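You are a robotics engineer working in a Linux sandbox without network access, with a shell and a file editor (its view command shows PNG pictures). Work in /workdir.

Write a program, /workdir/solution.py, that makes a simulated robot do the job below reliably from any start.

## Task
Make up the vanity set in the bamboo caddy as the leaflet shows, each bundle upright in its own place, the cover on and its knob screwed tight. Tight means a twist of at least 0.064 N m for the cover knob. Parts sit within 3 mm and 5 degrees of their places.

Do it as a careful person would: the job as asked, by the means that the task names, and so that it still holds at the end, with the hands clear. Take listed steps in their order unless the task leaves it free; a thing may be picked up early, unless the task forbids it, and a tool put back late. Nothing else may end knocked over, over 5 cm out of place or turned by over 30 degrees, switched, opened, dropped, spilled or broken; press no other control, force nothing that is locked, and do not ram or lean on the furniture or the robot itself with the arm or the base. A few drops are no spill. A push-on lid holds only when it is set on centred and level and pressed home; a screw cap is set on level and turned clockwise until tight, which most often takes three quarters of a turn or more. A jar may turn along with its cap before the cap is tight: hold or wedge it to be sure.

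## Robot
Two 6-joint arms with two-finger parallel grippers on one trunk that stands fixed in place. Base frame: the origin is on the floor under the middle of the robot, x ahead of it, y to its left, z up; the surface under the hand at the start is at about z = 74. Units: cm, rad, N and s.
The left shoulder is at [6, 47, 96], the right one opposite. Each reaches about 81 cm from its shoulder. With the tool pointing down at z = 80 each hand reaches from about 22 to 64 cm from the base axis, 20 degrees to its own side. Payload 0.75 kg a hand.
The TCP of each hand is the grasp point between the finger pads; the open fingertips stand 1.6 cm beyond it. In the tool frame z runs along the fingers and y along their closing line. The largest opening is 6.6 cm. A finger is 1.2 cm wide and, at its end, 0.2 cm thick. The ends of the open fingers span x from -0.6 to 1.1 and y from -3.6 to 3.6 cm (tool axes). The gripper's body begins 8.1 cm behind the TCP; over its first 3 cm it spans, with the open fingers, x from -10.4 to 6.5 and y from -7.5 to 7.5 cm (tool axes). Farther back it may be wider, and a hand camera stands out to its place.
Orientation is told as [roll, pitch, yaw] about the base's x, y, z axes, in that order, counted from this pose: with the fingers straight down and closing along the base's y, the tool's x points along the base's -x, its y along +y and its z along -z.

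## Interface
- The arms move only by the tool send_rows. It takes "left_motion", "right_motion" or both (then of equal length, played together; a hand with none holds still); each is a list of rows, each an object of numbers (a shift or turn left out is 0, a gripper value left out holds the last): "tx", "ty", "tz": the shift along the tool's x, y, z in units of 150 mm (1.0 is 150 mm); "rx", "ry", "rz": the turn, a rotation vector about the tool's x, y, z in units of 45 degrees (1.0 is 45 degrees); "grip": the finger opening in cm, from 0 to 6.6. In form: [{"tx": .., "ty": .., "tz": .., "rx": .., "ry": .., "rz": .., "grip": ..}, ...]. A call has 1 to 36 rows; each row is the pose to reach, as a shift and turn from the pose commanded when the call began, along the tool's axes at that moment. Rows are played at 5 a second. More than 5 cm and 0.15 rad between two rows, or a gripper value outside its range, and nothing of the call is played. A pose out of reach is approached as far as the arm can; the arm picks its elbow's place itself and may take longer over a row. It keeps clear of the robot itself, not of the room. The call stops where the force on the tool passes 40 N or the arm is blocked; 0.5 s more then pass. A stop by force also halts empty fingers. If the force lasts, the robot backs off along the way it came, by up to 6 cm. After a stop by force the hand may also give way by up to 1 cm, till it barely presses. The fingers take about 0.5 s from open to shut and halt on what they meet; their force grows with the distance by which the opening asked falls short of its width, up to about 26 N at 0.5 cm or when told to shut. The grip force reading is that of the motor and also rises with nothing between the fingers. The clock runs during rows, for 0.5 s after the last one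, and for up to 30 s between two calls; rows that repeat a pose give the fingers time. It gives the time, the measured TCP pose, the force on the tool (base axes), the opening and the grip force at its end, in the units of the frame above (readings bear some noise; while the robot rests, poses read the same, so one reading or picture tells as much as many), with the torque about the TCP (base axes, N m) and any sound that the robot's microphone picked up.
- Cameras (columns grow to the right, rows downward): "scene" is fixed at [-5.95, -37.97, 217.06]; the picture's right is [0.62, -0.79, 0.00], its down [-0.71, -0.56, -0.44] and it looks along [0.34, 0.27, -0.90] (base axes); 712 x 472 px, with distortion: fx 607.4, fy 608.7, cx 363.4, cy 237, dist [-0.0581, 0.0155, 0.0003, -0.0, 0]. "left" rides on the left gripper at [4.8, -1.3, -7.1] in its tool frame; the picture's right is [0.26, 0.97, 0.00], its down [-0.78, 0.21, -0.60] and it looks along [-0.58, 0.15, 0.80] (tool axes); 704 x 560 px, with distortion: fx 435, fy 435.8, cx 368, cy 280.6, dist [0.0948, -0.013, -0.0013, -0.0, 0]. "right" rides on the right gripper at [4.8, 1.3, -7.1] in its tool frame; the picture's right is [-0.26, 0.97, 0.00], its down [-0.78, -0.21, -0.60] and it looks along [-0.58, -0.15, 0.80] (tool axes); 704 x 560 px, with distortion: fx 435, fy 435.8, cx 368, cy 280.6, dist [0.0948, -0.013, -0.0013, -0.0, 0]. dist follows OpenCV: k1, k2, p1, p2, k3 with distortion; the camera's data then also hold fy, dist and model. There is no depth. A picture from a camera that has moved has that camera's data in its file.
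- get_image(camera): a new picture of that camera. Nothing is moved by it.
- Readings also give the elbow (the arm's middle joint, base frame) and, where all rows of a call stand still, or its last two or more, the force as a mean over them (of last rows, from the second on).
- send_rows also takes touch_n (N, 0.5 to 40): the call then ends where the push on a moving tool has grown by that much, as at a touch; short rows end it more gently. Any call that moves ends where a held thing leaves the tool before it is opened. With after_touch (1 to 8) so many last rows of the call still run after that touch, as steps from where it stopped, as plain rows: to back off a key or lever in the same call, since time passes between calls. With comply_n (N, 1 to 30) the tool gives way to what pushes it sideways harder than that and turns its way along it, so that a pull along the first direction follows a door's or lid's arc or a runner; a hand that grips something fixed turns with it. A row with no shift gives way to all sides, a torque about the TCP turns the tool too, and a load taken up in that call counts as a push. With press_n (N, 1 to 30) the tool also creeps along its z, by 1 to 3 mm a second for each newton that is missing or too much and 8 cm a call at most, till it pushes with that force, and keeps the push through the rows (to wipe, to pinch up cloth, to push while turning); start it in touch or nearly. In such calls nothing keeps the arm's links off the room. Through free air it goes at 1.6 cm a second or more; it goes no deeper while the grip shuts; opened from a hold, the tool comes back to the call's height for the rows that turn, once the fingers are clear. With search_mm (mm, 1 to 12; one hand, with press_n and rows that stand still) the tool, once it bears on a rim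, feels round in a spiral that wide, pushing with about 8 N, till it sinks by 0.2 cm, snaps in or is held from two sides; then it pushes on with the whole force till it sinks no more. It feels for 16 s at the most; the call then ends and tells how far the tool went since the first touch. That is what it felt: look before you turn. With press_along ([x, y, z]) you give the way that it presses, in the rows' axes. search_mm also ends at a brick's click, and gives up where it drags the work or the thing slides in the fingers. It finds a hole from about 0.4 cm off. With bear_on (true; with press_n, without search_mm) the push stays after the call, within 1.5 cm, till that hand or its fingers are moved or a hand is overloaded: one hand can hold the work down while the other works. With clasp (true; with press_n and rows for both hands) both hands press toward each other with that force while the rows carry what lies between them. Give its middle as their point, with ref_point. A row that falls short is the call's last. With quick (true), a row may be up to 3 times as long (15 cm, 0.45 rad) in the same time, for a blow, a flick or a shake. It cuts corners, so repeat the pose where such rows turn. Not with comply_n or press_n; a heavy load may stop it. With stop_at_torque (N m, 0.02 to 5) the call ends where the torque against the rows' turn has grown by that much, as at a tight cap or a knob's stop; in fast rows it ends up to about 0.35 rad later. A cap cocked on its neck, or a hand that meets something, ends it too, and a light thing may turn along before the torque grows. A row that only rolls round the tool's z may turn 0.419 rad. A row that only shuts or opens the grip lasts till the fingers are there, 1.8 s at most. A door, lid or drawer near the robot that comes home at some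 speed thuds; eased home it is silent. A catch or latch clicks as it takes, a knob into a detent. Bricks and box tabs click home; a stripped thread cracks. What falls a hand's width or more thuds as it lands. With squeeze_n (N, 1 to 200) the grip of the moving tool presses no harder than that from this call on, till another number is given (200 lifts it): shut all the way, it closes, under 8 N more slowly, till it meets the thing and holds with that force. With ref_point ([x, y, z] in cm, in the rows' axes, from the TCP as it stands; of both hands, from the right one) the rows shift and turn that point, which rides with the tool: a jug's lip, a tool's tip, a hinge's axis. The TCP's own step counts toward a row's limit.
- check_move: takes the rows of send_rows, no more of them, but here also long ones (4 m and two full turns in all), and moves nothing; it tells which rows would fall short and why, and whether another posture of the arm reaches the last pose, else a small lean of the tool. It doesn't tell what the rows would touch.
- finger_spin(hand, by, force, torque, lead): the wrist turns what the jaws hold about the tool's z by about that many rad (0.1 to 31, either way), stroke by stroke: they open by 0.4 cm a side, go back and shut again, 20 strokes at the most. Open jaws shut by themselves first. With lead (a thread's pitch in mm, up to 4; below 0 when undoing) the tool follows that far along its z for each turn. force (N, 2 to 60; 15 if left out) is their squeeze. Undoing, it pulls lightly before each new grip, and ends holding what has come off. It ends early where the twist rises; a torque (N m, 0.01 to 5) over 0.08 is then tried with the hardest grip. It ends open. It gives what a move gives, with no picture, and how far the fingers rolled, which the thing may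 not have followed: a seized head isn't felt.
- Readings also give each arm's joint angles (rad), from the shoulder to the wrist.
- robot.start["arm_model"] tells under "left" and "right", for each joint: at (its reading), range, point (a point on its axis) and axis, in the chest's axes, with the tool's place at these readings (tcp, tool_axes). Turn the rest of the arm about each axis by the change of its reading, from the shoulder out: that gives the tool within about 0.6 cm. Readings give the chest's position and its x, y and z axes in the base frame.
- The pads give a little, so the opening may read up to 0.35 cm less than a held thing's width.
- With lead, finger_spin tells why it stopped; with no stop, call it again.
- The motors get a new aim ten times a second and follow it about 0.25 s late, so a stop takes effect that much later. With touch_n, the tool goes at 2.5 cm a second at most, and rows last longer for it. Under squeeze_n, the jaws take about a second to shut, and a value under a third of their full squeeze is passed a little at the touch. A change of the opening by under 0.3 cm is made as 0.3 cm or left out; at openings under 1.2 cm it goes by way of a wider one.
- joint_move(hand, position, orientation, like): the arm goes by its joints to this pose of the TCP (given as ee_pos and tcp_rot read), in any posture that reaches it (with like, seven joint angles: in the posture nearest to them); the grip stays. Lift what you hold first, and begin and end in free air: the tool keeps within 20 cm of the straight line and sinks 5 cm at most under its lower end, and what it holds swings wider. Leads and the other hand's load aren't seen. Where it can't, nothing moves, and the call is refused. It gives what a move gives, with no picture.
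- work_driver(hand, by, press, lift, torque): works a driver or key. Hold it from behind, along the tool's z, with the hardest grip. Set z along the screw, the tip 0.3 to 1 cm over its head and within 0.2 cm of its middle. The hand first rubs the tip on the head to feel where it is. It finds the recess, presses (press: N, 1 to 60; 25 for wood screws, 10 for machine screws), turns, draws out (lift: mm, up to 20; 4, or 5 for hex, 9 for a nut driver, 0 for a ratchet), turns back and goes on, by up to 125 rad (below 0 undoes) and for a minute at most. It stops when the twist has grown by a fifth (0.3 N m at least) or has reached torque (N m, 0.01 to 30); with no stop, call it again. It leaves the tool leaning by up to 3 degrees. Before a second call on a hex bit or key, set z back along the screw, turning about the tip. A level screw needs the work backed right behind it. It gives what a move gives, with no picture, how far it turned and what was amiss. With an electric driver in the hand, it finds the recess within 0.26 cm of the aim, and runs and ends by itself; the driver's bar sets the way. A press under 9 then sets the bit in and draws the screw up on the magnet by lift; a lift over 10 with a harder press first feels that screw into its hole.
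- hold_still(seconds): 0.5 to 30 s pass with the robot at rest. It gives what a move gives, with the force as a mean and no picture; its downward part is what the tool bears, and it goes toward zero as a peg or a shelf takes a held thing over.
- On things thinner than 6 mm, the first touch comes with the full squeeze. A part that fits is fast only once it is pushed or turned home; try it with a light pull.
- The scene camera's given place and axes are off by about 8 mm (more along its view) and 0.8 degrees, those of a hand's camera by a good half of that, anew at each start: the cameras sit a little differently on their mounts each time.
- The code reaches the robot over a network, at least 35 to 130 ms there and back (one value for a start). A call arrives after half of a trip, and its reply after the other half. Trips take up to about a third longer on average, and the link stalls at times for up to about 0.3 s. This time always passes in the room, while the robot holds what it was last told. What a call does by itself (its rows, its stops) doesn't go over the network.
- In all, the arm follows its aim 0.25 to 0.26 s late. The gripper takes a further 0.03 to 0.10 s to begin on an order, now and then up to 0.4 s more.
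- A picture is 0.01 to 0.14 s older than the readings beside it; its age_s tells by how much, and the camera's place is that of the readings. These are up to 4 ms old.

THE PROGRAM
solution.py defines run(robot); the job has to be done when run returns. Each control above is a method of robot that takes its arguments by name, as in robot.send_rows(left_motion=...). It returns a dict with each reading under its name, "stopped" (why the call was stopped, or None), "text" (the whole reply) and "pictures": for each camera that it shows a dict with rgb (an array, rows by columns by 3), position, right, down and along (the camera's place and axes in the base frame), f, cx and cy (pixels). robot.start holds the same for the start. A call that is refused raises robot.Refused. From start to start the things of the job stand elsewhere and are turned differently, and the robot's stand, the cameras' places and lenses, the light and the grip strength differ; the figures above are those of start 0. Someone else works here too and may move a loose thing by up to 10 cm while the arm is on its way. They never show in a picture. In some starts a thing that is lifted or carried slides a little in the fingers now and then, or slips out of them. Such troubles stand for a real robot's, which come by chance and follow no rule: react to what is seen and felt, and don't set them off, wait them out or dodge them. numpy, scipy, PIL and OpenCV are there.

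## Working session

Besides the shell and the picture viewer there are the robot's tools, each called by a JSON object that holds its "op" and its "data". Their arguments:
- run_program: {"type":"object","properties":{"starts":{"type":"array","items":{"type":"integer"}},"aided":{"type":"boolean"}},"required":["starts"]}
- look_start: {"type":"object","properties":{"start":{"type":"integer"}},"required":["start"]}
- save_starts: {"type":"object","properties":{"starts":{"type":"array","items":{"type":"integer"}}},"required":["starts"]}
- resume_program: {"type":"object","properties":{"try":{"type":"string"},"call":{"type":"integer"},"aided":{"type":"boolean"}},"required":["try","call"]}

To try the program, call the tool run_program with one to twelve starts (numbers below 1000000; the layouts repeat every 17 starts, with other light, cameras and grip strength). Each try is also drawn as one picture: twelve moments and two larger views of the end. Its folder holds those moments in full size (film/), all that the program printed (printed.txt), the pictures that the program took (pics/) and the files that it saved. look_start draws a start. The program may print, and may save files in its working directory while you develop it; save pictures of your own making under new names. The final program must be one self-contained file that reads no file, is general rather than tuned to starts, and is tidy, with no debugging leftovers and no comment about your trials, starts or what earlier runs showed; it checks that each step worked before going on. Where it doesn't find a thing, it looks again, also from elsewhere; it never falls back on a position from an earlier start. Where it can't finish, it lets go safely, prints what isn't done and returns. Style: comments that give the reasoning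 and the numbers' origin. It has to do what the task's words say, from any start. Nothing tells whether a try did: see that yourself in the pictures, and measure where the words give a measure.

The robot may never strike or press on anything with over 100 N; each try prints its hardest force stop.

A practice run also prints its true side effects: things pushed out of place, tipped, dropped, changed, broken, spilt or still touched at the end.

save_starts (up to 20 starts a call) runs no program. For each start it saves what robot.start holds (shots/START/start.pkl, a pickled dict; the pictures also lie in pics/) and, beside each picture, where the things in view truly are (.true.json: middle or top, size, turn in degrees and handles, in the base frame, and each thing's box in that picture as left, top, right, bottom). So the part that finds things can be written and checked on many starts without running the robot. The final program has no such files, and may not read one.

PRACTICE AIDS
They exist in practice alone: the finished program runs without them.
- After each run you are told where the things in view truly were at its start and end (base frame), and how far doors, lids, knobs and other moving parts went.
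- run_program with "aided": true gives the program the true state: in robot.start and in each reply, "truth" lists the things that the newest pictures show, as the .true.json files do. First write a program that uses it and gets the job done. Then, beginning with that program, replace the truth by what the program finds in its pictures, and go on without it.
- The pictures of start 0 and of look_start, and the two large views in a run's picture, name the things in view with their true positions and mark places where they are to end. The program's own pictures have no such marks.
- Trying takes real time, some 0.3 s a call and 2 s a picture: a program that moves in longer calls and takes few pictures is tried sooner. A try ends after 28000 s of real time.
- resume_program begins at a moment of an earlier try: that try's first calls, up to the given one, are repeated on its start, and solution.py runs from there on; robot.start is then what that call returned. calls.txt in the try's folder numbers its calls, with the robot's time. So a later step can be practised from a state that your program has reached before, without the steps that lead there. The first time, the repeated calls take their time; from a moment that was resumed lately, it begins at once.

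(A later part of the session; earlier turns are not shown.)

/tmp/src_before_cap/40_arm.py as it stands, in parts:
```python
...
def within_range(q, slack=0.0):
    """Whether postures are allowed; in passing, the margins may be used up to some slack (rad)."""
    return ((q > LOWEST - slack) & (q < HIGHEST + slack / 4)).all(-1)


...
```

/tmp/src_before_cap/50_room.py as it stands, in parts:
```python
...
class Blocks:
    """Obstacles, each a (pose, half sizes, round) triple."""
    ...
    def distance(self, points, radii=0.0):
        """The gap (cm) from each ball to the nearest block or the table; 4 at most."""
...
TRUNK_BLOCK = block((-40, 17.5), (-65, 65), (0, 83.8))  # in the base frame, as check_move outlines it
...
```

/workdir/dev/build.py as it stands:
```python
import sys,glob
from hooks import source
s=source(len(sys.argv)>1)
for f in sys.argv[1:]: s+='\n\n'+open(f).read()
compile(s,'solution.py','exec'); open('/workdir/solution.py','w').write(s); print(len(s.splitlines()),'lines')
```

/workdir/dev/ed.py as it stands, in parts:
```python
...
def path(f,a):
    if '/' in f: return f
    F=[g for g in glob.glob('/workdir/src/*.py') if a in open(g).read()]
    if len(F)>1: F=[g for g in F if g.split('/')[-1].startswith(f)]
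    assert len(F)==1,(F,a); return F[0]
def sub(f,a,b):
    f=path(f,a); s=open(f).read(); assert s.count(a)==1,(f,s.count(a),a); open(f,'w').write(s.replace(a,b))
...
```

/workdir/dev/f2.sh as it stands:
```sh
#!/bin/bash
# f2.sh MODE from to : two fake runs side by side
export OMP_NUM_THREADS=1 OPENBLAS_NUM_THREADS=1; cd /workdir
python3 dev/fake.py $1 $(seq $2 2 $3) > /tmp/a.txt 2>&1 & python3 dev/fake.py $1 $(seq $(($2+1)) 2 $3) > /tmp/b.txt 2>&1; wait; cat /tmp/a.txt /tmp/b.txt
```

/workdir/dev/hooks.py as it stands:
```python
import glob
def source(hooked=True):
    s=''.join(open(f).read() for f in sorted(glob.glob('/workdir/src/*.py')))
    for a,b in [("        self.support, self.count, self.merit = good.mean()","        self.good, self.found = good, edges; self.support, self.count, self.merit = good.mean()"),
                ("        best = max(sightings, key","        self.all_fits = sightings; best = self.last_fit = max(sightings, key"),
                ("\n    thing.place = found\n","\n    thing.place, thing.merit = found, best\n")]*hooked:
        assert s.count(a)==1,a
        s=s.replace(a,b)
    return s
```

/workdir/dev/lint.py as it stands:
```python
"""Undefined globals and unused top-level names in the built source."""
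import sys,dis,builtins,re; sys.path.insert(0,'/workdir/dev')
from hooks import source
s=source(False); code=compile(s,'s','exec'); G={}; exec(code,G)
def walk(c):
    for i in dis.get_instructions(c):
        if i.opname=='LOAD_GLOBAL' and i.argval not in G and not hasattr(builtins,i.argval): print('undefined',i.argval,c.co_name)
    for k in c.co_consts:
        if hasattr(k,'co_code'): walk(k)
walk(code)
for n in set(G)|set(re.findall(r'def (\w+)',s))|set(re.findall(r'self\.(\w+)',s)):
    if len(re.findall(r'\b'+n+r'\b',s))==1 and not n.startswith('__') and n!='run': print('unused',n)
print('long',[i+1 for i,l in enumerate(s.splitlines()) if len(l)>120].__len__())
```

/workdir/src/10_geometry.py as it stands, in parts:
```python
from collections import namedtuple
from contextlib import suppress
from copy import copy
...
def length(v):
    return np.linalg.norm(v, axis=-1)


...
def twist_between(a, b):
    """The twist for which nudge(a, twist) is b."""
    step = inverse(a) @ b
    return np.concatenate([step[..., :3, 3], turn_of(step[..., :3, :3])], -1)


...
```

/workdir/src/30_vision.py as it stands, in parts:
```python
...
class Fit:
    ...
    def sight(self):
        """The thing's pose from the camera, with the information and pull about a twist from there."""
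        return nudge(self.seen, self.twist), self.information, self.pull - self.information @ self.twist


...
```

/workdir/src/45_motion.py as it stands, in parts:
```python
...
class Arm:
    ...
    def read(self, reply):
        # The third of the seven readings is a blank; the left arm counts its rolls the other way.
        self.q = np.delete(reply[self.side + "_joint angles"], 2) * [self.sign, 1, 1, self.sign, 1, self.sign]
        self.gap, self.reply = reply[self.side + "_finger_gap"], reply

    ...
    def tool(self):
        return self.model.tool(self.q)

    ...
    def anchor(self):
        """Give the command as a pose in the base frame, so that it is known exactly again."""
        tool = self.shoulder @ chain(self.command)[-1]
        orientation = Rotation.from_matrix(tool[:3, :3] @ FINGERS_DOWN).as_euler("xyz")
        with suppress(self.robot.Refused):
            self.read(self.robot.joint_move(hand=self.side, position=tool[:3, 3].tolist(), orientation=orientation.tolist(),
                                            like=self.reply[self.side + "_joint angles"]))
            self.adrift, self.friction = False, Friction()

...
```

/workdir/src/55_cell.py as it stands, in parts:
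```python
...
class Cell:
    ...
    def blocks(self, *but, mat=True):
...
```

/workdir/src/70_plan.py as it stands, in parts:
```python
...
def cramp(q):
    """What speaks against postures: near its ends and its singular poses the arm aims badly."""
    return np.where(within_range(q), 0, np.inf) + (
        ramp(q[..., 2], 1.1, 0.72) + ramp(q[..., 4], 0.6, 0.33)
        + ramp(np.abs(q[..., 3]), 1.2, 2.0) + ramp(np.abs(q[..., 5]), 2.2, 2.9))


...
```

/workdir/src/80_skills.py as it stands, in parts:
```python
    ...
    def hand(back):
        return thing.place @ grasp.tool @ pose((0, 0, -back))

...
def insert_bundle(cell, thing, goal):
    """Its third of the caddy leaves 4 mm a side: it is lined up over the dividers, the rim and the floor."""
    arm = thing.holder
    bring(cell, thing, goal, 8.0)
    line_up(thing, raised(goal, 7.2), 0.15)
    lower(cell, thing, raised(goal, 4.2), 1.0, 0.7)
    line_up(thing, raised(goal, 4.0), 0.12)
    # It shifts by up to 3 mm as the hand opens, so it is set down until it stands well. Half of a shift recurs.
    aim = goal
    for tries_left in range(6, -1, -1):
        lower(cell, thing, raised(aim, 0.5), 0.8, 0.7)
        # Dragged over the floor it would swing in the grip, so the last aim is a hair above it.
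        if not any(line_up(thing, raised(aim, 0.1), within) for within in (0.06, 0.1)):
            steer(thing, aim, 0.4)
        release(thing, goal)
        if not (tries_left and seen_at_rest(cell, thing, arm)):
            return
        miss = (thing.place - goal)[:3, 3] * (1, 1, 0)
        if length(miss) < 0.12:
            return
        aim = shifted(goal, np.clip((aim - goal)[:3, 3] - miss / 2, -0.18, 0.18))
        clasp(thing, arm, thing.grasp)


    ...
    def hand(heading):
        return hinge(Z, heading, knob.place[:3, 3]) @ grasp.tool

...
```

```bash
cd /workdir && mkdir -p dev/bak/pre_final && cp src/* dev/bak/pre_final/ && awk 'length>120 {print FILENAME":"FNR": "$0}' src/*.py; cat dev/ed.py; grep -n -i -E "trial|earlier run|start [0-9]|debug|TODO|truth" src/*.py
```

```text
src/25_things.py:94:         wall.edges = [e for e in wall.edges if np.ptp(wall.points[list(e[:2]), 2]) and abs(wall.points[e[0], 1]) > 2.845]
src/30_vision.py:63:         small.size, small.focal, small.centre = self.size // times, self.focal / times, (self.centre + 0.5) / times - 0.5
src/35_search.py:170:             shares.append(self.share[tuple(np.moveaxis(np.clip(index, 0, np.array(self.share.shape) - 1), -1, 0))].mean(-1))
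src/45_motion.py:28:         postures = [np.array([waist, -0.43, 2.1, 0, 1.48, waist]) for waist in self.sign * np.array([0.22, -0.25, -0.7])]
src/45_motion.py:78:             self.read(self.robot.joint_move(hand=self.side, position=tool[:3, 3].tolist(), orientation=orientation.tolist(),
src/45_motion.py:122:             if length(miss[:2]) < within and abs(miss[2]) < 0.17 and length(twist_between(self.tool, target)[3:]) < 0.02:
src/55_cell.py:198:         bulk = np.minimum(blocks.distance(centres, radii).min(-1), Blocks([TRUNK_BLOCK]).distance(told, hand[:, 3]).min(-1))
src/60_survey.py:27:     good = within_range(q) & (np.abs(q[:, 3]) < 1.6) & (np.abs(q[:, 5]) < 2.4) & (q[:, 2] > 0.75) & (sight[:, 2] < -0.55)
src/70_plan.py:141:     """What speaks against carrying the cover by its stud. A small slide ends that hold: the way should be short and low."""
src/80_skills.py:276:                 merit = headings[i] - headings[first] - 2 * np.arccos(-grasp.tool[2, 2]) - cramp(path[first:i + 1]).mean()
import glob
def path(f,a):
    if '/' in f: return f
    F=[g for g in glob.glob('/workdir/src/*.py') if a in open(g).read()]
    if len(F)>1: F=[g for g in F if g.split('/')[-1].startswith(f)]
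    assert len(F)==1,(F,a); return F[0]
def sub(f,a,b):
    f=path(f,a); s=open(f).read(); assert s.count(a)==1,(f,s.count(a),a); open(f,'w').write(s.replace(a,b))
def cut(f,a,b,new=''):
    f=path(f,a); s=open(f).read(); i=s.index(a); j=s.index(b,i) if b else len(s); open(f,'w').write(s[:i]+new+s[j:])
```

```bash
cd /workdir && export OMP_NUM_THREADS=1 OPENBLAS_NUM_THREADS=1 && PYTHONPATH=dev python3 - <<'E'
from ed import *
sub('10','from collections import namedtuple\n','''"""Makes up the vanity set: two dividers, three bundles, the cover and its knob.

The arms' readings are off by more than the parts' clearances, so all is measured
against the board that carries the caddy. Each hand picture of the board refines
that arm's calibration, and each part is found by fitting its edges to pictures.
The next step always follows from where the parts were last seen, so a part that
is moved, slips or jams is simply found and taken again. Units: cm, rad, N.
"""

from collections import namedtuple
''')
sub('25','''        wall.edges = [e for e in wall.edges if np.ptp(wall.points[list(e[:2]), 2]) and abs(wall.points[e[0], 1]) > 2.845]
''','''        wall.edges = [e for e in wall.edges
                      if np.ptp(wall.points[list(e[:2]), 2]) and abs(wall.points[e[0], 1]) > 2.845]
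''')
sub('30','''        small.size, small.focal, small.centre = self.size // times, self.focal / times, (self.centre + 0.5) / times - 0.5
''','''        small.size, small.focal = self.size // times, self.focal / times
        small.centre = (self.centre + 0.5) / times - 0.5
''')
sub('35','''            shares.append(self.share[tuple(np.moveaxis(np.clip(index, 0, np.array(self.share.shape) - 1), -1, 0))].mean(-1))
''','''            index = np.clip(index, 0, np.array(self.share.shape) - 1)
            shares.append(self.share[tuple(np.moveaxis(index, -1, 0))].mean(-1))
''')
sub('45','''        postures = [np.array([waist, -0.43, 2.1, 0, 1.48, waist]) for waist in self.sign * np.array([0.22, -0.25, -0.7])]
''','''        waists = self.sign * np.array([0.22, -0.25, -0.7])
        postures = [np.array([waist, -0.43, 2.1, 0, 1.48, waist]) for waist in waists]
''')
sub('45','''            self.read(self.robot.joint_move(hand=self.side, position=tool[:3, 3].tolist(), orientation=orientation.tolist(),
                                            like=self.reply[self.side + "_joint angles"]))
''','''            self.read(self.robot.joint_move(hand=self.side, position=tool[:3, 3].tolist(), orientation=orientation,
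                                            like=self.reply[self.side + "_joint angles"]))
''')
sub('45','''FINGERS_DOWN).as_euler("xyz")
''','''FINGERS_DOWN).as_euler("xyz").tolist()
''')
sub('45','''            if length(miss[:2]) < within and abs(miss[2]) < 0.17 and length(twist_between(self.tool, target)[3:]) < 0.02:
''','''            askew = length(twist_between(self.tool, target)[3:])
            if length(miss[:2]) < within and abs(miss[2]) < 0.17 and askew < 0.02:
''')
sub('55','''        bulk = np.minimum(blocks.distance(centres, radii).min(-1), Blocks([TRUNK_BLOCK]).distance(told, hand[:, 3]).min(-1))
''','''        bulk = np.minimum(blocks.distance(centres, radii).min(-1),
                          Blocks([TRUNK_BLOCK]).distance(told, hand[:, 3]).min(-1))
''')
sub('60','''    good = within_range(q) & (np.abs(q[:, 3]) < 1.6) & (np.abs(q[:, 5]) < 2.4) & (q[:, 2] > 0.75) & (sight[:, 2] < -0.55)
''','''    good = within_range(q) & (np.abs(q[:, 3]) < 1.6) & (np.abs(q[:, 5]) < 2.4) & (q[:, 2] > 0.75)
    good &= sight[:, 2] < -0.55
''')
sub('70','''    """What speaks against carrying the cover by its stud. A small slide ends that hold: the way should be short and low."""
''','''    """What speaks against carrying the cover by its stud: a small slide ends that hold, so keep it short and low."""
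''')
sub('80','''                merit = headings[i] - headings[first] - 2 * np.arccos(-grasp.tool[2, 2]) - cramp(path[first:i + 1]).mean()
''','''                lean = np.arccos(-grasp.tool[2, 2])
                merit = headings[i] - headings[first] - 2 * lean - cramp(path[first:i + 1]).mean()
''')
sub('80','''    # It shifts by up to 3 mm as the hand opens, so it is set down until it stands well. Half of a shift recurs.
''','''    # It shifts by up to 3 mm as the hand opens, so it is set down until it stands well. A third of a shift recurs.
''')
sub('80','''        if length(miss) < 0.12:
''','''        if length(miss) < 0.13:
''')
sub('80','- miss / 2, -0.18','- miss / 3, -0.18')
E
python3 dev/lint.py; time dev/f2.sh 0 0 16 | tail -40
```

```text
long 0
0 | OK  [717s 14s]
2 glide3.7 | OK  [774s 9s]
4 glide3.0 | OK  [707s 8s]
6 glide3.0 | OK  [743s 15s]
8 | OK  [792s 9s]
10 | OK  [725s 7s]
12 glide3.7 | OK  [806s 11s]
14 | OK  [761s 17s]
16 glide3.0 | OK  [745s 29s]
1 glide3.7 | OK  [760s 8s]
3 | OK  [651s 5s]
5 | OK  [651s 5s]
7 | OK  [651s 5s]
9 glide3.7 | OK  [815s 11s]
11 | OK  [657s 5s]
13 | OK  [658s 5s]
15 | OK  [658s 5s]
real	1m59.812s
user	2m49.909s
sys	0m0.249s
```

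```bash
cd /workdir && python3 dev/build.py && grep -c -E "truth|open\(|pickle" solution.py; head -12 solution.py; md5sum solution.py; python3 -c "
print([(s,s%17) for s in range(170000,170012)])"
```

```text
2419 lines
0
"""Makes up the vanity set: two dividers, three bundles, the cover and its knob.

The arms' readings are off by more than the parts' clearances, so all is measured
against the board that carries the caddy. Each hand picture of the board refines
that arm's calibration, and each part is found by fitting its edges to pictures.
The next step always follows from where the parts were last seen, so a part that
is moved, slips or jams is simply found and taken again. Units: cm, rad, N.
"""

from collections import namedtuple
from contextlib import suppress
from copy import copy
b22a0f1cd7910e98582c8da6c48c223c  solution.py
[(170000, 0), (170001, 1), (170002, 2), (170003, 3), (170004, 4), (170005, 5), (170006, 6), (170007, 7), (170008, 8), (170009, 9), (170010, 10), (170011, 11)]
```

{"op": "run_program", "data": {"starts": [170000,170001,170002,170003,170004,170005,170006,170007,170008,170009,170010,170011]}}

```text
start 170000: the program ran to its end; ended at 1056 s after 530 calls; force stops 0; side effects: none; picture: runs/045_start170000/film.png
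truly, at the start (base frame, cm): divider middle [47.9, -21.4, 78.5], turned -95.0 degrees; divider middle [47.4, -27.4, 78.5], turned -95.0 degrees; pink swab bundle middle [46.9, 18.6, 78.6], turned 121.0 degrees; blue banded pad stack middle [62.0, -24.7, 76.3], turned 83.0 degrees; black swab bundle middle [35.3, -15.1, 78.6], turned -142.0 degrees; clear cover middle [58.0, -9.7, 78.3], turned 70.0 degrees; cover knob middle [41.5, 9.9, 76.2], turned -27.0 degrees; bamboo caddy middle [44.3, -6.1, 76.9], turned -95.0 degrees; vanity set kitting board middle [45.3, -6.1, 75.2], turned -95.0 degrees
truly, at the end (base frame, cm): divider middle [44.4, -3.6, 78.8], turned -95.0 degrees; divider middle [44.0, -8.6, 78.8], turned 85.0 degrees; pink swab bundle middle [44.7, -1.0, 79.2], turned 130.0 degrees; blue banded pad stack middle [44.2, -6.1, 78.9], turned 164.0 degrees; black swab bundle middle [43.7, -11.1, 79.2], turned -149.0 degrees; clear cover middle [44.2, -6.1, 81.5], turned 85.0 degrees; cover knob middle [44.2, -6.1, 85.2], turned 61.0 degrees
The vanity set is made up.

start 170001: the program ran to its end; ended at 1021 s after 511 calls; force stops 0; side effects: none; picture: runs/045_start170001/film.png
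truly, at the start (base frame, cm): divider middle [54.2, -13.2, 78.5], turned -96.0 degrees; divider middle [53.5, -19.1, 78.5], turned -96.0 degrees; pink swab bundle middle [44.3, 18.2, 78.6], turned 120.0 degrees; blue banded pad stack middle [74.1, 18.7, 75.8], turned 85.0 degrees; black swab bundle middle [37.9, 10.5, 78.6], turned -63.0 degrees; clear cover middle [65.0, -7.1, 78.3], turned 89.0 degrees; cover knob middle [39.9, -15.6, 76.2], turned 145.0 degrees; bamboo caddy middle [50.9, 2.3, 76.9], turned -96.0 degrees; vanity set kitting board middle [51.9, 2.2, 75.2], turned -96.0 degrees
truly, at the end (base frame, cm): divider middle [51.3, 4.8, 78.8], turned -96.0 degrees; divider middle [50.6, -0.2, 78.8], turned -96.0 degrees; pink swab bundle middle [51.6, 7.3, 79.2], turned -178.0 degrees; blue banded pad stack middle [50.9, 2.4, 78.9], turned 164.0 degrees; black swab bundle middle [50.4, -2.6, 79.2], turned -56.0 degrees; clear cover middle [50.9, 2.4, 81.5], turned 84.0 degrees; cover knob middle [50.9, 2.4, 85.2], turned -111.0 degrees
the left divider catches
The vanity set is made up.

start 170002: the program ran to its end; ended at 1136 s after 576 calls; force stops 0; side effects: none; picture: runs/045_start170002/film.png
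truly, at the start (base frame, cm): divider middle [58.0, -19.6, 78.5], turned -84.0 degrees; divider middle [58.6, -25.6, 78.5], turned -84.0 degrees; pink swab bundle middle [38.8, 0.9, 78.6], turned -151.0 degrees; blue banded pad stack middle [58.5, 13.4, 78.3], turned 99.0 degrees; black swab bundle middle [41.1, 12.7, 78.6], turned -176.0 degrees; clear cover middle [62.1, -0.2, 78.3], turned 76.0 degrees; cover knob middle [41.3, -13.0, 76.2], turned -64.0 degrees; bamboo caddy middle [51.5, -5.2, 76.9], turned -84.0 degrees; vanity set kitting board middle [52.5, -5.1, 75.2], turned -84.0 degrees
truly, at the end (base frame, cm): divider middle [51.8, -7.6, 78.8], turned -84.0 degrees; divider middle [51.3, -2.7, 78.8], turned -84.0 degrees; pink swab bundle middle [50.9, -0.2, 79.2], turned -132.0 degrees; blue banded pad stack middle [51.5, -5.1, 78.9], turned 61.0 degrees; black swab bundle middle [51.9, -10.1, 79.2], turned -153.0 degrees; clear cover middle [51.5, -5.1, 81.5], turned -84.0 degrees; cover knob middle [51.5, -5.1, 85.2], turned 26.0 degrees
The vanity set is made up.

start 170003: the program ran to its end; ended at 1047 s after 526 calls; force stops 0; side effects: none; picture: runs/045_start170003/film.png
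truly, at the start (base frame, cm): divider middle [49.2, -13.7, 78.5], turned -87.0 degrees; divider middle [49.6, -19.7, 78.5], turned -87.0 degrees; pink swab bundle middle [30.6, 12.2, 78.6], turned 175.0 degrees; blue banded pad stack middle [57.4, 17.7, 78.3], turned 51.0 degrees; black swab bundle middle [46.4, 17.7, 78.6], turned -122.0 degrees; clear cover middle [53.9, 1.6, 78.3], turned -87.0 degrees; cover knob middle [31.9, -15.0, 76.2], turned 95.0 degrees; bamboo caddy middle [43.4, 1.0, 76.9], turned -87.0 degrees; vanity set kitting board middle [44.4, 1.0, 75.2], turned -87.0 degrees
truly, at the end (base frame, cm): divider middle [43.3, 3.5, 78.8], turned -87.0 degrees; divider middle [43.6, -1.4, 78.8], turned -87.0 degrees; pink swab bundle middle [43.3, 6.0, 79.2], turned 105.0 degrees; blue banded pad stack middle [43.4, 1.2, 78.9], turned 23.0 degrees; black swab bundle middle [43.8, -3.9, 79.2], turned -10.0 degrees; clear cover middle [43.5, 1.1, 81.5], turned -87.0 degrees; cover knob middle [43.5, 1.1, 85.2], turned 42.0 degrees
stopped in row 9 (left hand): the held thing left the tool; the commanded pose is now the measured one
The vanity set is made up.

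start 170004: the program ran to its end; ended at 1827 s after 914 calls; force stops 0; side effects: none; picture: runs/045_start170004/film.png
truly, at the start (base frame, cm): divider middle [49.6, -22.0, 78.5], turned -94.0 degrees; divider middle [49.1, -27.9, 78.5], turned -94.0 degrees; pink swab bundle middle [43.6, 16.3, 78.6], turned 67.0 degrees; blue banded pad stack middle [57.1, 8.2, 78.3], turned 138.0 degrees; black swab bundle middle [32.2, -13.0, 78.6], turned -31.0 degrees; clear cover middle [60.6, -7.3, 78.3], turned -75.0 degrees; cover knob middle [34.3, -2.3, 76.2], turned -131.0 degrees; bamboo caddy middle [45.7, -6.6, 76.9], turned -94.0 degrees; vanity set kitting board middle [46.7, -6.7, 75.2], turned -94.0 degrees
truly, at the end (base frame, cm): divider middle [45.5, -9.1, 78.8], turned -95.0 degrees; divider middle [45.8, -4.1, 78.8], turned -94.0 degrees; pink swab bundle middle [46.1, -1.7, 79.2], turned 91.0 degrees; blue banded pad stack middle [45.8, -6.6, 78.9], turned 47.0 degrees; black swab bundle middle [45.2, -11.7, 79.2], turned 89.0 degrees; clear cover middle [45.7, -6.7, 81.5], turned -94.0 degrees; cover knob middle [45.7, -6.7, 85.2], turned -21.0 degrees
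stopped in row 12 (right hand): the held thing left the tool; the commanded pose is now the measured one
the cover is not found
the cover is not where it was
the fingers missed the cover
the cover does not go down
the cover does not go down
the cover does not go down
the fingers missed the cover
the cover is not where it was
The vanity set is made up.

start 170005: the program ran to its end; ended at 950 s after 472 calls; force stops 0; side effects: none; picture: runs/045_start170005/film.png
truly, at the start (base frame, cm): divider middle [51.0, -10.0, 78.5], turned -91.0 degrees; divider middle [51.0, -16.0, 78.5], turned -91.0 degrees; pink swab bundle middle [36.2, 0.3, 78.6], turned -135.0 degrees; blue banded pad stack middle [59.7, 25.1, 78.3], turned 17.0 degrees; black swab bundle middle [36.0, 29.6, 78.6], turned 80.0 degrees; clear cover middle [61.0, 8.4, 78.3], turned 123.0 degrees; cover knob middle [31.1, 23.2, 75.3], turned -15.0 degrees; bamboo caddy middle [46.2, 5.1, 76.9], turned -91.0 degrees; vanity set kitting board middle [47.2, 5.1, 75.2], turned -91.0 degrees
truly, at the end (base frame, cm): divider middle [46.3, 7.6, 78.8], turned -91.0 degrees; divider middle [46.2, 2.6, 78.8], turned -91.0 degrees; pink swab bundle middle [46.4, 10.0, 79.2], turned 118.0 degrees; blue banded pad stack middle [46.3, 5.2, 78.9], turned -56.0 degrees; black swab bundle middle [46.2, 0.1, 79.2], turned -57.0 degrees; clear cover middle [46.2, 5.0, 81.5], turned 89.0 degrees; cover knob middle [46.2, 5.0, 85.2], turned 76.0 degrees
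the knob does not go on the stud
The vanity set is made up.

start 170006: the program ran to its end; ended at 1068 s after 538 calls; force stops 0; side effects: none; picture: runs/045_start170006/film.png
truly, at the start (base frame, cm): divider middle [49.3, -13.1, 78.5], turned -88.0 degrees; divider middle [49.5, -19.1, 78.5], turned -88.0 degrees; pink swab bundle middle [37.8, 36.3, 75.8], turned -174.0 degrees; blue banded pad stack middle [64.8, -1.7, 77.4], turned -84.0 degrees; black swab bundle middle [33.4, 19.7, 78.6], turned -41.0 degrees; clear cover middle [59.3, 11.5, 78.3], turned -115.0 degrees; cover knob middle [41.7, -22.4, 76.2], turned -21.0 degrees; bamboo caddy middle [43.8, 1.7, 76.9], turned -88.0 degrees; vanity set kitting board middle [44.8, 1.8, 75.2], turned -88.0 degrees
truly, at the end (base frame, cm): divider middle [43.9, -0.8, 78.8], turned -88.0 degrees; divider middle [43.8, 4.3, 78.8], turned -89.0 degrees; pink swab bundle middle [43.7, 6.7, 79.2], turned 57.0 degrees; blue banded pad stack middle [43.8, 1.8, 78.9], turned -14.0 degrees; black swab bundle middle [43.9, -3.3, 79.2], turned -164.0 degrees; clear cover middle [43.8, 1.8, 81.5], turned -89.0 degrees; cover knob middle [43.8, 1.8, 85.2], turned 62.0 degrees
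The vanity set is made up.

start 170007: the program ran to its end; ended at 887 s after 430 calls; force stops 0; side effects: none; picture: runs/045_start170007/film.png
truly, at the start (base frame, cm): divider middle [49.5, -20.6, 78.5], turned -86.0 degrees; divider middle [49.9, -26.6, 78.5], turned -86.0 degrees; pink swab bundle middle [33.9, -0.9, 78.6], turned -73.0 degrees; blue banded pad stack middle [59.7, -19.0, 78.3], turned 70.0 degrees; black swab bundle middle [38.2, -21.5, 78.6], turned 96.0 degrees; clear cover middle [55.2, -1.7, 78.3], turned -94.0 degrees; cover knob middle [48.6, -31.4, 76.2], turned 12.0 degrees; bamboo caddy middle [43.6, -6.0, 76.9], turned -86.0 degrees; vanity set kitting board middle [44.6, -5.9, 75.2], turned -86.0 degrees
truly, at the end (base frame, cm): divider middle [43.7, -8.5, 78.8], turned -87.0 degrees; divider middle [43.5, -3.5, 78.8], turned -87.0 degrees; pink swab bundle middle [43.3, -0.9, 79.2], turned -102.0 degrees; blue banded pad stack middle [43.6, -6.1, 78.9], turned 150.0 degrees; black swab bundle middle [43.9, -10.9, 79.2], turned 20.0 degrees; clear cover middle [43.6, -6.0, 81.5], turned -86.0 degrees; cover knob middle [43.6, -6.0, 85.2], turned 121.0 degrees
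The vanity set is made up.

start 170008: the program ran to its end; ended at 1279 s after 627 calls; force stops 0; side effects: none; picture: runs/045_start170008/film.png
truly, at the start (base frame, cm): divider middle [52.2, -3.2, 78.5], turned -84.0 degrees; divider middle [52.8, -9.2, 78.5], turned -84.0 degrees; pink swab bundle middle [24.5, 19.5, 75.8], turned -86.0 degrees; blue banded pad stack middle [53.3, 45.7, 75.9], turned -172.0 degrees; black swab bundle middle [37.2, 6.6, 78.6], turned 40.0 degrees; clear cover middle [60.4, -15.2, 78.1], turned 180.0 degrees; cover knob middle [46.9, -6.5, 76.2], turned -137.0 degrees; bamboo caddy middle [45.7, 11.2, 76.9], turned -84.0 degrees; vanity set kitting board middle [46.7, 11.3, 75.2], turned -84.0 degrees
truly, at the end (base frame, cm): divider middle [45.5, 13.7, 78.8], turned -84.0 degrees; divider middle [46.0, 8.7, 78.8], turned -84.0 degrees; pink swab bundle middle [45.2, 16.2, 79.2], turned 129.0 degrees; blue banded pad stack middle [45.7, 11.2, 78.9], turned -25.0 degrees; black swab bundle middle [46.2, 6.2, 79.2], turned -108.0 degrees; clear cover middle [39.6, 6.7, 79.3], turned 101.0 degrees; cover knob middle [36.3, 5.8, 76.6], turned -88.0 degrees; bamboo caddy middle [45.7, 11.2, 76.9], turned -84.0 degrees
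stopped in row 7 (right hand): the held thing left the tool; the commanded pose is now the measured one
the knob does not go on the stud
the knob does not go on the stud
the knob does not go on the stud
the cover is not where it was
the cover is not where it was
the cover is not where it was
the cover is not where it was
the cover is not where it was
the fingers missed the cover
the cover is not where it was
Not done: cover, knob.

start 170009: the program ran to its end; ended at 1329 s after 662 calls; force stops 0; side effects: none; picture: runs/045_start170009/film.png
truly, at the start (base frame, cm): divider middle [55.9, -20.7, 78.5], turned -91.0 degrees; divider middle [55.8, -26.7, 78.5], turned -91.0 degrees; pink swab bundle middle [42.0, 1.2, 78.6], turned -118.0 degrees; blue banded pad stack middle [62.8, 12.1, 78.3], turned -87.0 degrees; black swab bundle middle [54.2, 20.5, 78.6], turned -91.0 degrees; clear cover middle [61.0, -9.5, 78.3], turned 99.0 degrees; cover knob middle [45.5, -17.3, 76.2], turned 13.0 degrees; bamboo caddy middle [51.2, -5.6, 76.9], turned -91.0 degrees; vanity set kitting board middle [52.2, -5.7, 75.2], turned -91.0 degrees
truly, at the end (base frame, cm): divider middle [51.3, -3.1, 78.8], turned -92.0 degrees; divider middle [51.2, -8.1, 78.8], turned -91.0 degrees; pink swab bundle middle [51.4, -0.6, 79.2], turned 174.0 degrees; blue banded pad stack middle [51.3, -5.7, 78.9], turned 98.0 degrees; black swab bundle middle [51.1, -10.5, 79.2], turned -168.0 degrees; clear cover middle [51.2, -5.5, 81.5], turned 89.0 degrees; cover knob middle [51.2, -5.5, 85.2], turned -28.0 degrees
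the pad stack is not where it was
The vanity set is made up.

start 170010: the program ran to its end; ended at 1035 s after 524 calls; force stops 0; side effects: none; picture: runs/045_start170010/film.png
truly, at the start (base frame, cm): divider middle [52.7, -23.9, 78.5], turned -95.0 degrees; divider middle [52.1, -29.9, 78.5], turned -95.0 degrees; pink swab bundle middle [47.6, 26.3, 75.8], turned 179.0 degrees; blue banded pad stack middle [59.7, 12.8, 78.3], turned -26.0 degrees; black swab bundle middle [42.9, 9.8, 78.6], turned -157.0 degrees; clear cover middle [62.8, -16.8, 78.3], turned -117.0 degrees; cover knob middle [35.7, -19.2, 76.2], turned -93.0 degrees; bamboo caddy middle [49.0, -8.5, 76.9], turned -95.0 degrees; vanity set kitting board middle [50.0, -8.6, 75.2], turned -95.0 degrees
truly, at the end (base frame, cm): divider middle [48.8, -11.0, 78.8], turned -95.0 degrees; divider middle [49.2, -6.0, 78.8], turned -95.0 degrees; pink swab bundle middle [49.4, -3.5, 79.2], turned 28.0 degrees; blue banded pad stack middle [49.0, -8.5, 78.9], turned 10.0 degrees; black swab bundle middle [48.5, -13.5, 79.2], turned -129.0 degrees; clear cover middle [49.0, -8.5, 81.5], turned -95.0 degrees; cover knob middle [49.0, -8.5, 85.2], turned -144.0 degrees
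the left divider catches
the pad stack is not where it was
The vanity set is made up.

start 170011: the program ran to its end; ended at 888 s after 441 calls; force stops 0; side effects: none; picture: runs/045_start170011/film.png
truly, at the start (base frame, cm): divider middle [48.9, -12.0, 78.5], turned -87.0 degrees; divider middle [49.2, -18.0, 78.5], turned -87.0 degrees; pink swab bundle middle [42.2, 24.8, 78.6], turned -74.0 degrees; blue banded pad stack middle [59.9, -13.4, 78.3], turned -122.0 degrees; black swab bundle middle [30.8, -0.1, 78.6], turned 131.0 degrees; clear cover middle [55.4, 16.9, 78.3], turned -68.0 degrees; cover knob middle [45.7, -26.8, 75.3], turned 143.0 degrees; bamboo caddy middle [43.1, 2.7, 76.9], turned -87.0 degrees; vanity set kitting board middle [44.1, 2.7, 75.2], turned -87.0 degrees
truly, at the end (base frame, cm): divider middle [43.2, 0.1, 78.8], turned -87.0 degrees; divider middle [43.0, 5.1, 78.8], turned -87.0 degrees; pink swab bundle middle [42.9, 7.6, 79.2], turned 97.0 degrees; blue banded pad stack middle [43.2, 2.5, 78.9], turned -56.0 degrees; black swab bundle middle [43.4, -2.3, 79.2], turned -135.0 degrees; clear cover middle [43.1, 2.7, 81.5], turned -86.0 degrees; cover knob middle [43.1, 2.7, 85.2], turned 95.0 degrees
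The vanity set is made up.
```

```bash
cd /workdir && ls runs/045_start170008 runs/045_start170008/film | head -40; ls runs/045_start170008/pics | wc -l; cat dev/fin.py | head -40; head -5 runs/045_start170008/calls.txt
```

```text
runs/045_start170008:
calls.txt
film
film.png
pics
printed.txt
solution.py

runs/045_start170008/film:
00_0s.png
01_33s.png
02_120s.png
03_172s.png
04_247s.png
05_397s.png
06_551s.png
07_832s.png
08_886s.png
09_999s.png
10_1158s.png
11_1279s.png
446
import re,sys,glob,numpy as np
np.set_printoptions(precision=2,suppress=True,linewidth=200)
E=[];T=[];F=[]
for d in sorted(sum([glob.glob(f'/workdir/runs/{p}*') for p in sys.argv[1:]],[])):
    L=open(d+'/log.txt').read(); m=re.findall(r"'\w+ (-?\d+),(-?\d+)/",open(d+'/printed.txt').read())
    if len(m)<3 or 'made up' not in L: continue
    def est(part): return [10*(np.array(re.findall(nm+r'.* d[\d.]+/\d+ \[(.*?)\]',part)[-1].split(),float)[:2]-(x,0)) for nm,x in (('pink',-5),('pad s',0),('black',5))]
    P=[p.split('== advance')[0] for p in L.split('== inspect')[1:]]
    E.append(est(P[-1])); F.append(est(P[-3])); T.append(np.array(m,float))
E,T,F=map(np.array,(E,T,F)); print(len(E))
for n,v in (('true',T),('est last',E),('est open',F),('last-true',E-T),('open-true',F-T),('last-open',E-F)): print(n,v.mean(0).ravel(),v.std(0).ravel())
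1 3.1 s send_rows
2 6.4 s send_rows
3 6.5 s get_image
4 6.9 s get_image
5 10.4 s send_rows
```

View /workdir/runs/045_start170008/film.png

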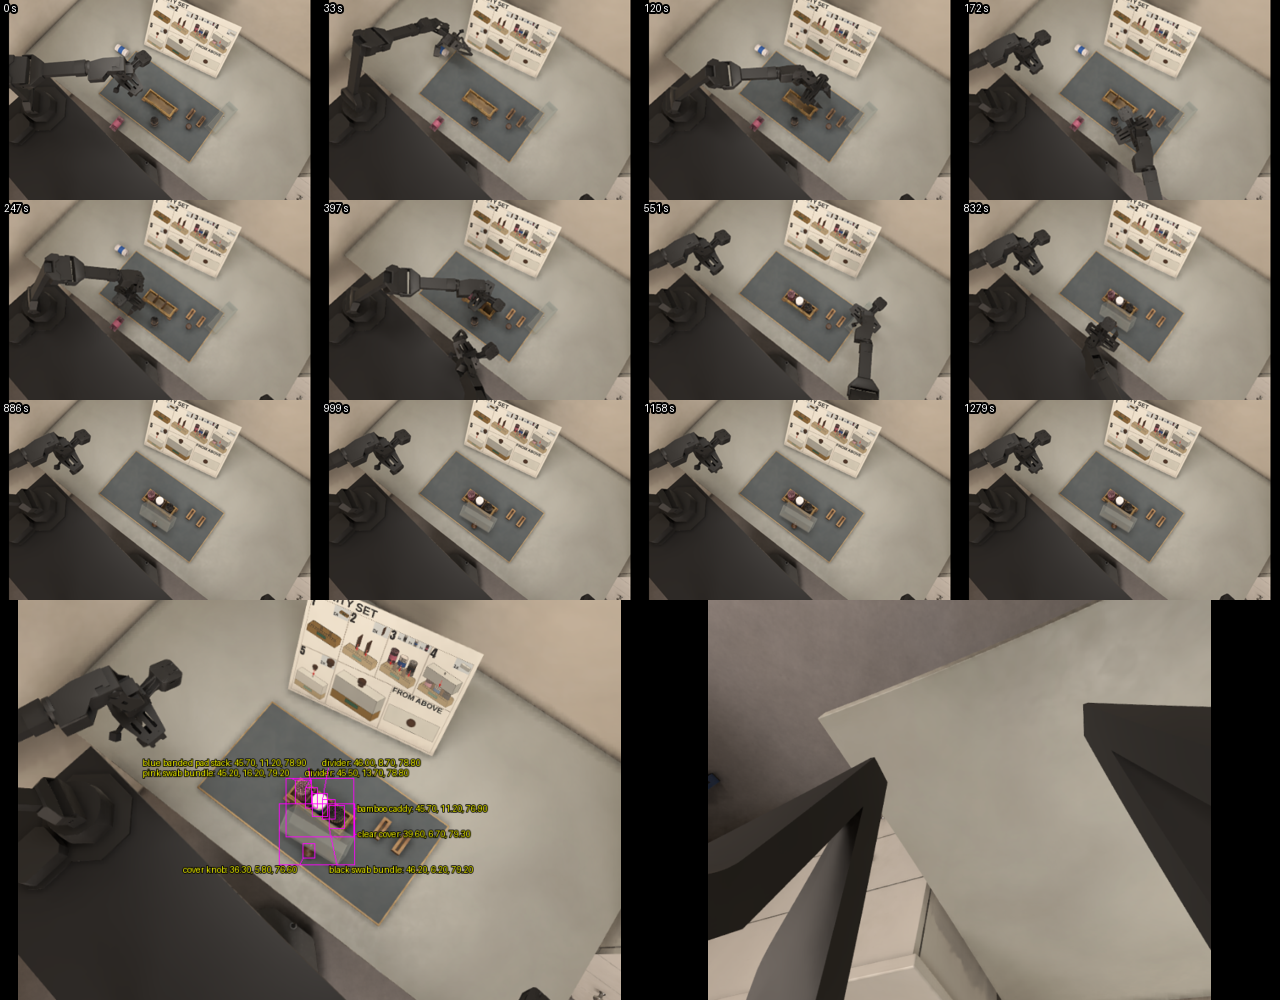

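View /workdir/runs/045_start170004/film.png

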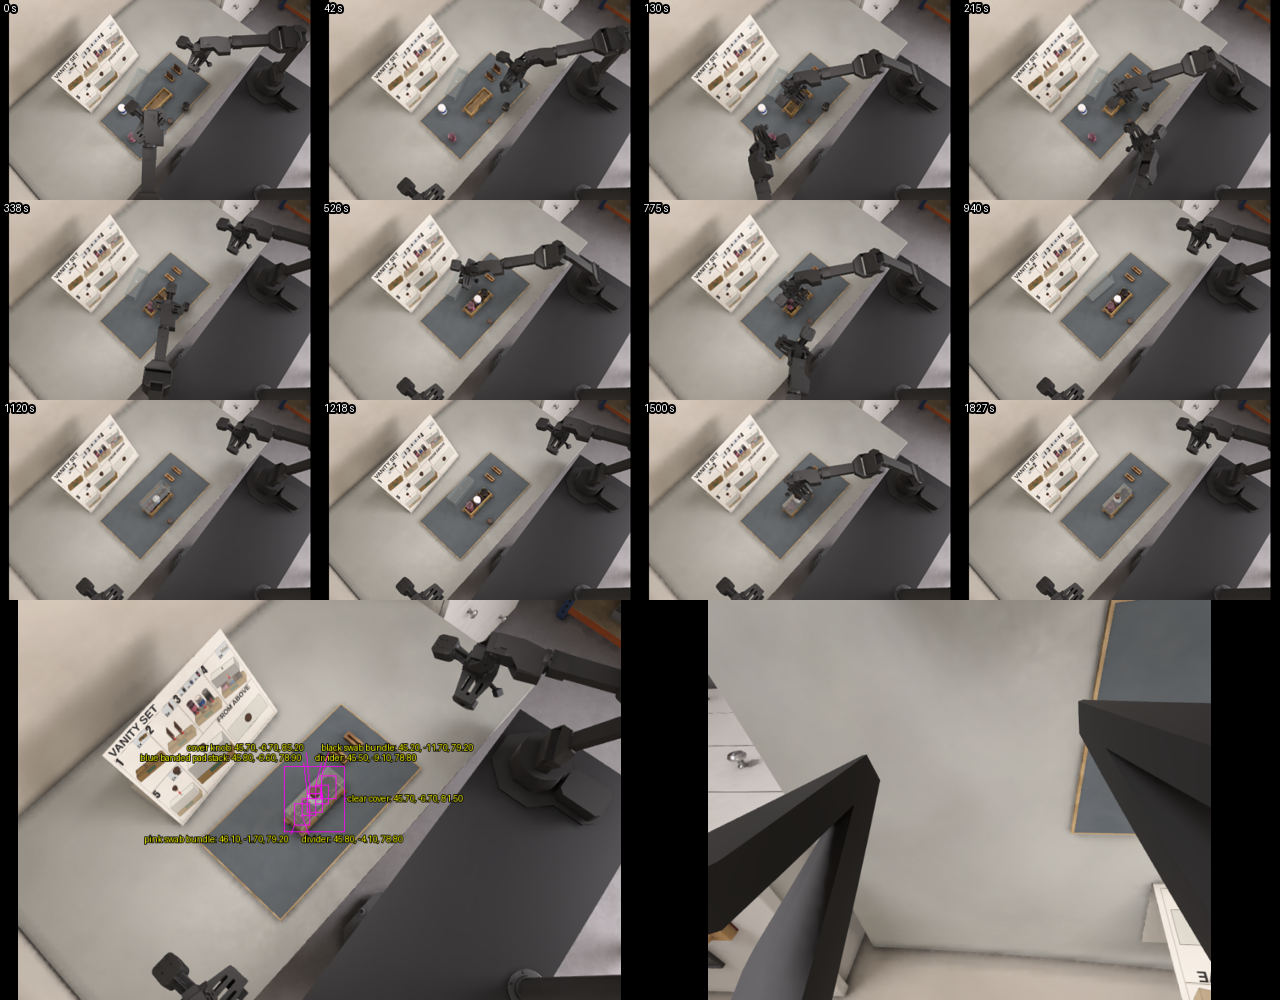

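```bash
cd /workdir && cat dev/sh.py; ls runs/045_start170008/pics | sed -n '1,6p'; python3 - <<'E'
import glob,json,re
for r in ('045_start170008','045_start170004'):
    L=[l.split() for l in open(f'/workdir/runs/{r}/calls.txt')]
    im=[(int(l[0]),float(l[1])) for l in L if l[3]=='get_image']
    P=sorted(glob.glob(f'/workdir/runs/{r}/pics/*.png'))
    print(r,len(im),len(P))
    off=len(P)-len(im)
    print(' '.join(f"{p.split('/')[-1][:5]}@{t:.0f}#{c}" for p,(c,t) in zip(P[off:],im) if t>480))
    print([ ' '.join(l) for l in L if len(l)>4][:10])
E
```

```text
import sys,cv2,numpy as np,glob
d=sys.argv[1]; names=sys.argv[2:]; ims=[]
for n in names:
    for f in sorted(glob.glob(f'/workdir/runs/{d}*/{n}*.jpg')): ims.append(cv2.imread(f))
cols=2 if len(ims)<=4 else 3 if len(ims)<=9 else 4
s=min(1,1500/cols/ims[0].shape[1]); ims=[cv2.resize(i,None,fx=s,fy=s,interpolation=cv2.INTER_AREA) for i in ims]
h=max(i.shape[0] for i in ims); w=max(i.shape[1] for i in ims); W=np.zeros((h*((len(ims)+cols-1)//cols),w*cols,3),np.uint8)
for k,i in enumerate(ims): W[k//cols*h:k//cols*h+i.shape[0],k%cols*w:k%cols*w+i.shape[1]]=i
cv2.imwrite('/tmp/s.png',W)
000_left.json
000_left.png
000_right.json
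000_right.png
000_scene.json
000_scene.png
045_start170008 220 223
280_r@482#245 281_l@482#246 285_r@487#250 286_l@487#251 290_r@492#255 291_l@492#256 296_r@497#260 297_l@498#261 307_r@509#271 308_l@509#272 310_r@513#274 311_l@513#275 315_l@523#278 318_r@532#281 320_r@536#283 322_r@539#285 337_s@565#299 339_r@569#301 341_r@573#303 343_r@578#305 345_r@582#307 347_r@587#309 351_l@598#312 354_r@615#315 356_r@618#317 366_l@648#326 367_r@648#327 368_l@649#328 369_r@649#329 372_l@653#332 373_r@653#333 376_l@658#336 377_r@659#337 380_l@667#340 382_l@669#342 392_r@688#351 393_l@688#352 398_r@695#357 399_l@695#358 404_r@701#363 405_l@701#364 410_r@707#368 411_l@707#369 414_r@720#372 416_r@722#374 427_l@754#384 428_r@755#385 433_l@761#390 434_r@761#391 437_l@764#394 438_r@765#395 441_l@769#398 442_r@769#399 445_l@772#402 446_r@772#403 453_l@780#410 454_r@781#411 457_l@784#414 458_r@784#415 465_l@791#421 466_r@791#422 470_l@796#426 471_r@796#427 475_l@817#431 476_r@817#432 477_l@818#433 478_r@818#434 479_l@819#435 480_r@819#436 488_s@837#443 490_l@841#445 492_l@846#447 494_l@850#449 496_l@855#451 498_l@862#453 501_r@870#456 504_l@881#459 507_s@886#461 509_l@889#463 511_l@892#465 513_l@896#467 515_l@900#469 517_l@907#471 519_l@909#473 530_r@933#484 531_l@933#485 535_r@937#488 536_l@937#489 540_r@943#493 541_l@943#494 551_r@954#504 552_l@954#505 554_r@958#507 555_l@958#508 558_l@967#511 561_r@977#514 565_l@987#517 567_l@990#519 571_s@999#523 573_l@1002#525 575_l@1005#527 577_l@1011#529 579_l@1014#531 581_l@1020#533 584_r@1030#536 587_l@1044#539 592_s@1054#543 594_l@1057#545 596_l@1062#547 598_l@1066#549 600_l@1069#551 602_l@1074#553 605_r@1084#556 608_l@1094#559 612_s@1103#563 614_l@1106#565 616_l@1110#567 618_l@1113#569 620_l@1116#571 622_l@1121#573 625_r@1130#576 628_l@1149#579 632_s@1158#583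 634_l@1162#585 636_l@1166#587 638_l@1171#589 640_l@1178#591 642_l@1184#593 645_r@1195#596 648_l@1210#599 650_l@1212#601 658_s@1227#608 660_l@1231#610 662_l@1234#612 664_l@1237#614 666_l@1240#616 668_l@1245#618 671_r@1255#621 674_l@1270#624
[]
045_start170004 282 285
296_l@483#260 297_r@483#261 300_l@486#264 301_r@486#265 303_l@490#267 304_r@490#268 308_r@501#271 311_l@511#274 314_r@522#277 316_r@524#279 325_l@546#287 326_r@546#288 329_l@550#291 330_r@550#292 334_l@556#295 335_r@556#296 338_r@568#299 340_r@571#301 352_s@593#312 354_r@597#314 356_r@600#316 358_r@604#318 360_r@609#320 362_s@614#322 364_l@618#324 366_l@621#326 368_l@624#328 370_l@632#330 372_l@635#332 374_l@639#334 376_l@646#336 381_r@659#340 383_r@662#342 385_r@666#344 387_r@670#346 389_r@674#348 391_r@679#350 393_r@684#352 396_s@694#354 398_r@698#356 400_r@702#358 402_r@707#360 405_r@716#363 407_r@721#365 410_l@730#368 414_r@740#371 416_r@742#373 428_l@765#385 429_r@765#386 435_l@773#392 436_r@774#393 444_l@783#400 445_r@783#401 448_l@787#404 449_r@787#405 451_l@791#407 452_r@791#408 455_r@798#411 457_r@801#413 466_l@819#421 467_r@819#422 470_l@824#425 471_r@824#426 473_l@827#428 474_r@827#429 487_l@843#442 488_r@843#443 490_l@847#445 491_r@847#446 494_r@854#449 496_r@857#451 506_l@883#460 507_r@883#461 511_l@888#465 512_r@889#466 514_l@892#468 515_r@892#469 516_l@893#470 517_r@893#471 521_l@897#475 522_r@897#476 524_l@901#478 525_r@901#479 528_r@909#482 532_l@918#485 535_r@929#488 539_s@940#492 541_r@944#494 543_r@947#496 545_r@951#498 547_r@957#500 549_r@962#502 552_l@973#505 555_r@984#508 557_r@987#510 567_s@1008#519 569_r@1012#521 571_r@1015#523 573_r@1021#525 575_r@1024#527 577_r@1029#529 580_l@1041#532 583_r@1052#535 585_r@1055#537 594_l@1071#545 595_r@1072#546 600_l@1079#551 601_r@1079#552 604_l@1083#555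 605_r@1084#556 611_l@1092#562 612_r@1092#563 615_l@1096#566 616_r@1096#567 619_l@1101#570 620_r@1101#571 628_s@1120#578 630_r@1124#580 632_r@1127#582 634_r@1132#584 636_r@1134#586 638_r@1139#588 641_l@1148#591 644_r@1160#594 646_r@1162#596 659_s@1184#608 661_r@1188#610 663_r@1192#612 665_r@1198#614 667_r@1200#616 670_r@1212#619 672_s@1218#621 674_r@1222#623 676_r@1225#625 678_r@1230#627 680_r@1233#629 682_r@1239#631 684_r@1242#633 699_l@1269#648 700_r@1269#649 705_l@1276#654 706_r@1277#655 710_l@1282#659 711_r@1282#660 718_l@1290#666 719_r@1290#667 721_l@1294#669 722_r@1294#670 725_r@1301#673 727_r@1304#675 736_l@1322#684 737_r@1322#685 740_l@1327#688 741_r@1328#689 744_l@1332#692 745_r@1332#693 750_l@1338#698 751_r@1338#699 753_l@1342#701 754_r@1342#702 757_r@1350#705 761_l@1359#708 764_r@1370#711 766_r@1372#713 774_l@1390#721 775_r@1390#722 778_l@1395#725 779_r@1395#726 783_l@1400#730 784_r@1400#731 788_l@1406#735 789_r@1407#736 792_r@1416#739 794_r@1418#741 803_l@1440#749 804_r@1440#750 807_l@1444#753 808_r@1444#754 811_l@1448#757 812_r@1448#758 816_l@1454#762 817_r@1454#763 820_r@1461#766 822_r@1464#768 925_r@1728#868 927_r@1730#870 930_l@1739#873 933_r@1749#876 935_r@1751#878 966_r@1810#908 968_r@1813#910 971_l@1821#913
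[]
```

```bash
cd /workdir && cat > dev/pp.py <<'E'
import sys,cv2,numpy as np,glob
d=sys.argv[1]; names=sys.argv[2:]; ims=[]
for n in names:
    for f in sorted(glob.glob(f'/workdir/runs/{d}*/pics/{int(n):03d}_*.png')):
        i=cv2.imread(f); cv2.putText(i,f.split('/')[-1][:-4],(8,30),0,1,(0,255,255),2); ims.append(i)
cols=2 if len(ims)<=4 else 3 if len(ims)<=9 else 4
s=min(1,1600/cols/ims[0].shape[1]); ims=[cv2.resize(i,None,fx=s,fy=s,interpolation=cv2.INTER_AREA) for i in ims]
h=max(i.shape[0] for i in ims); w=max(i.shape[1] for i in ims); W=np.zeros((h*((len(ims)+cols-1)//cols),w*cols,3),np.uint8)
for k,i in enumerate(ims): W[k//cols*h:k//cols*h+i.shape[0],k%cols*w:k%cols*w+i.shape[1]]=i
cv2.imwrite('/tmp/s.png',W)
E
python3 dev/pp.py 045_start170008 320 322 337 339 341 343 345 347 351 354 366 367 376 377 380 382
```

```text
(no output)
```

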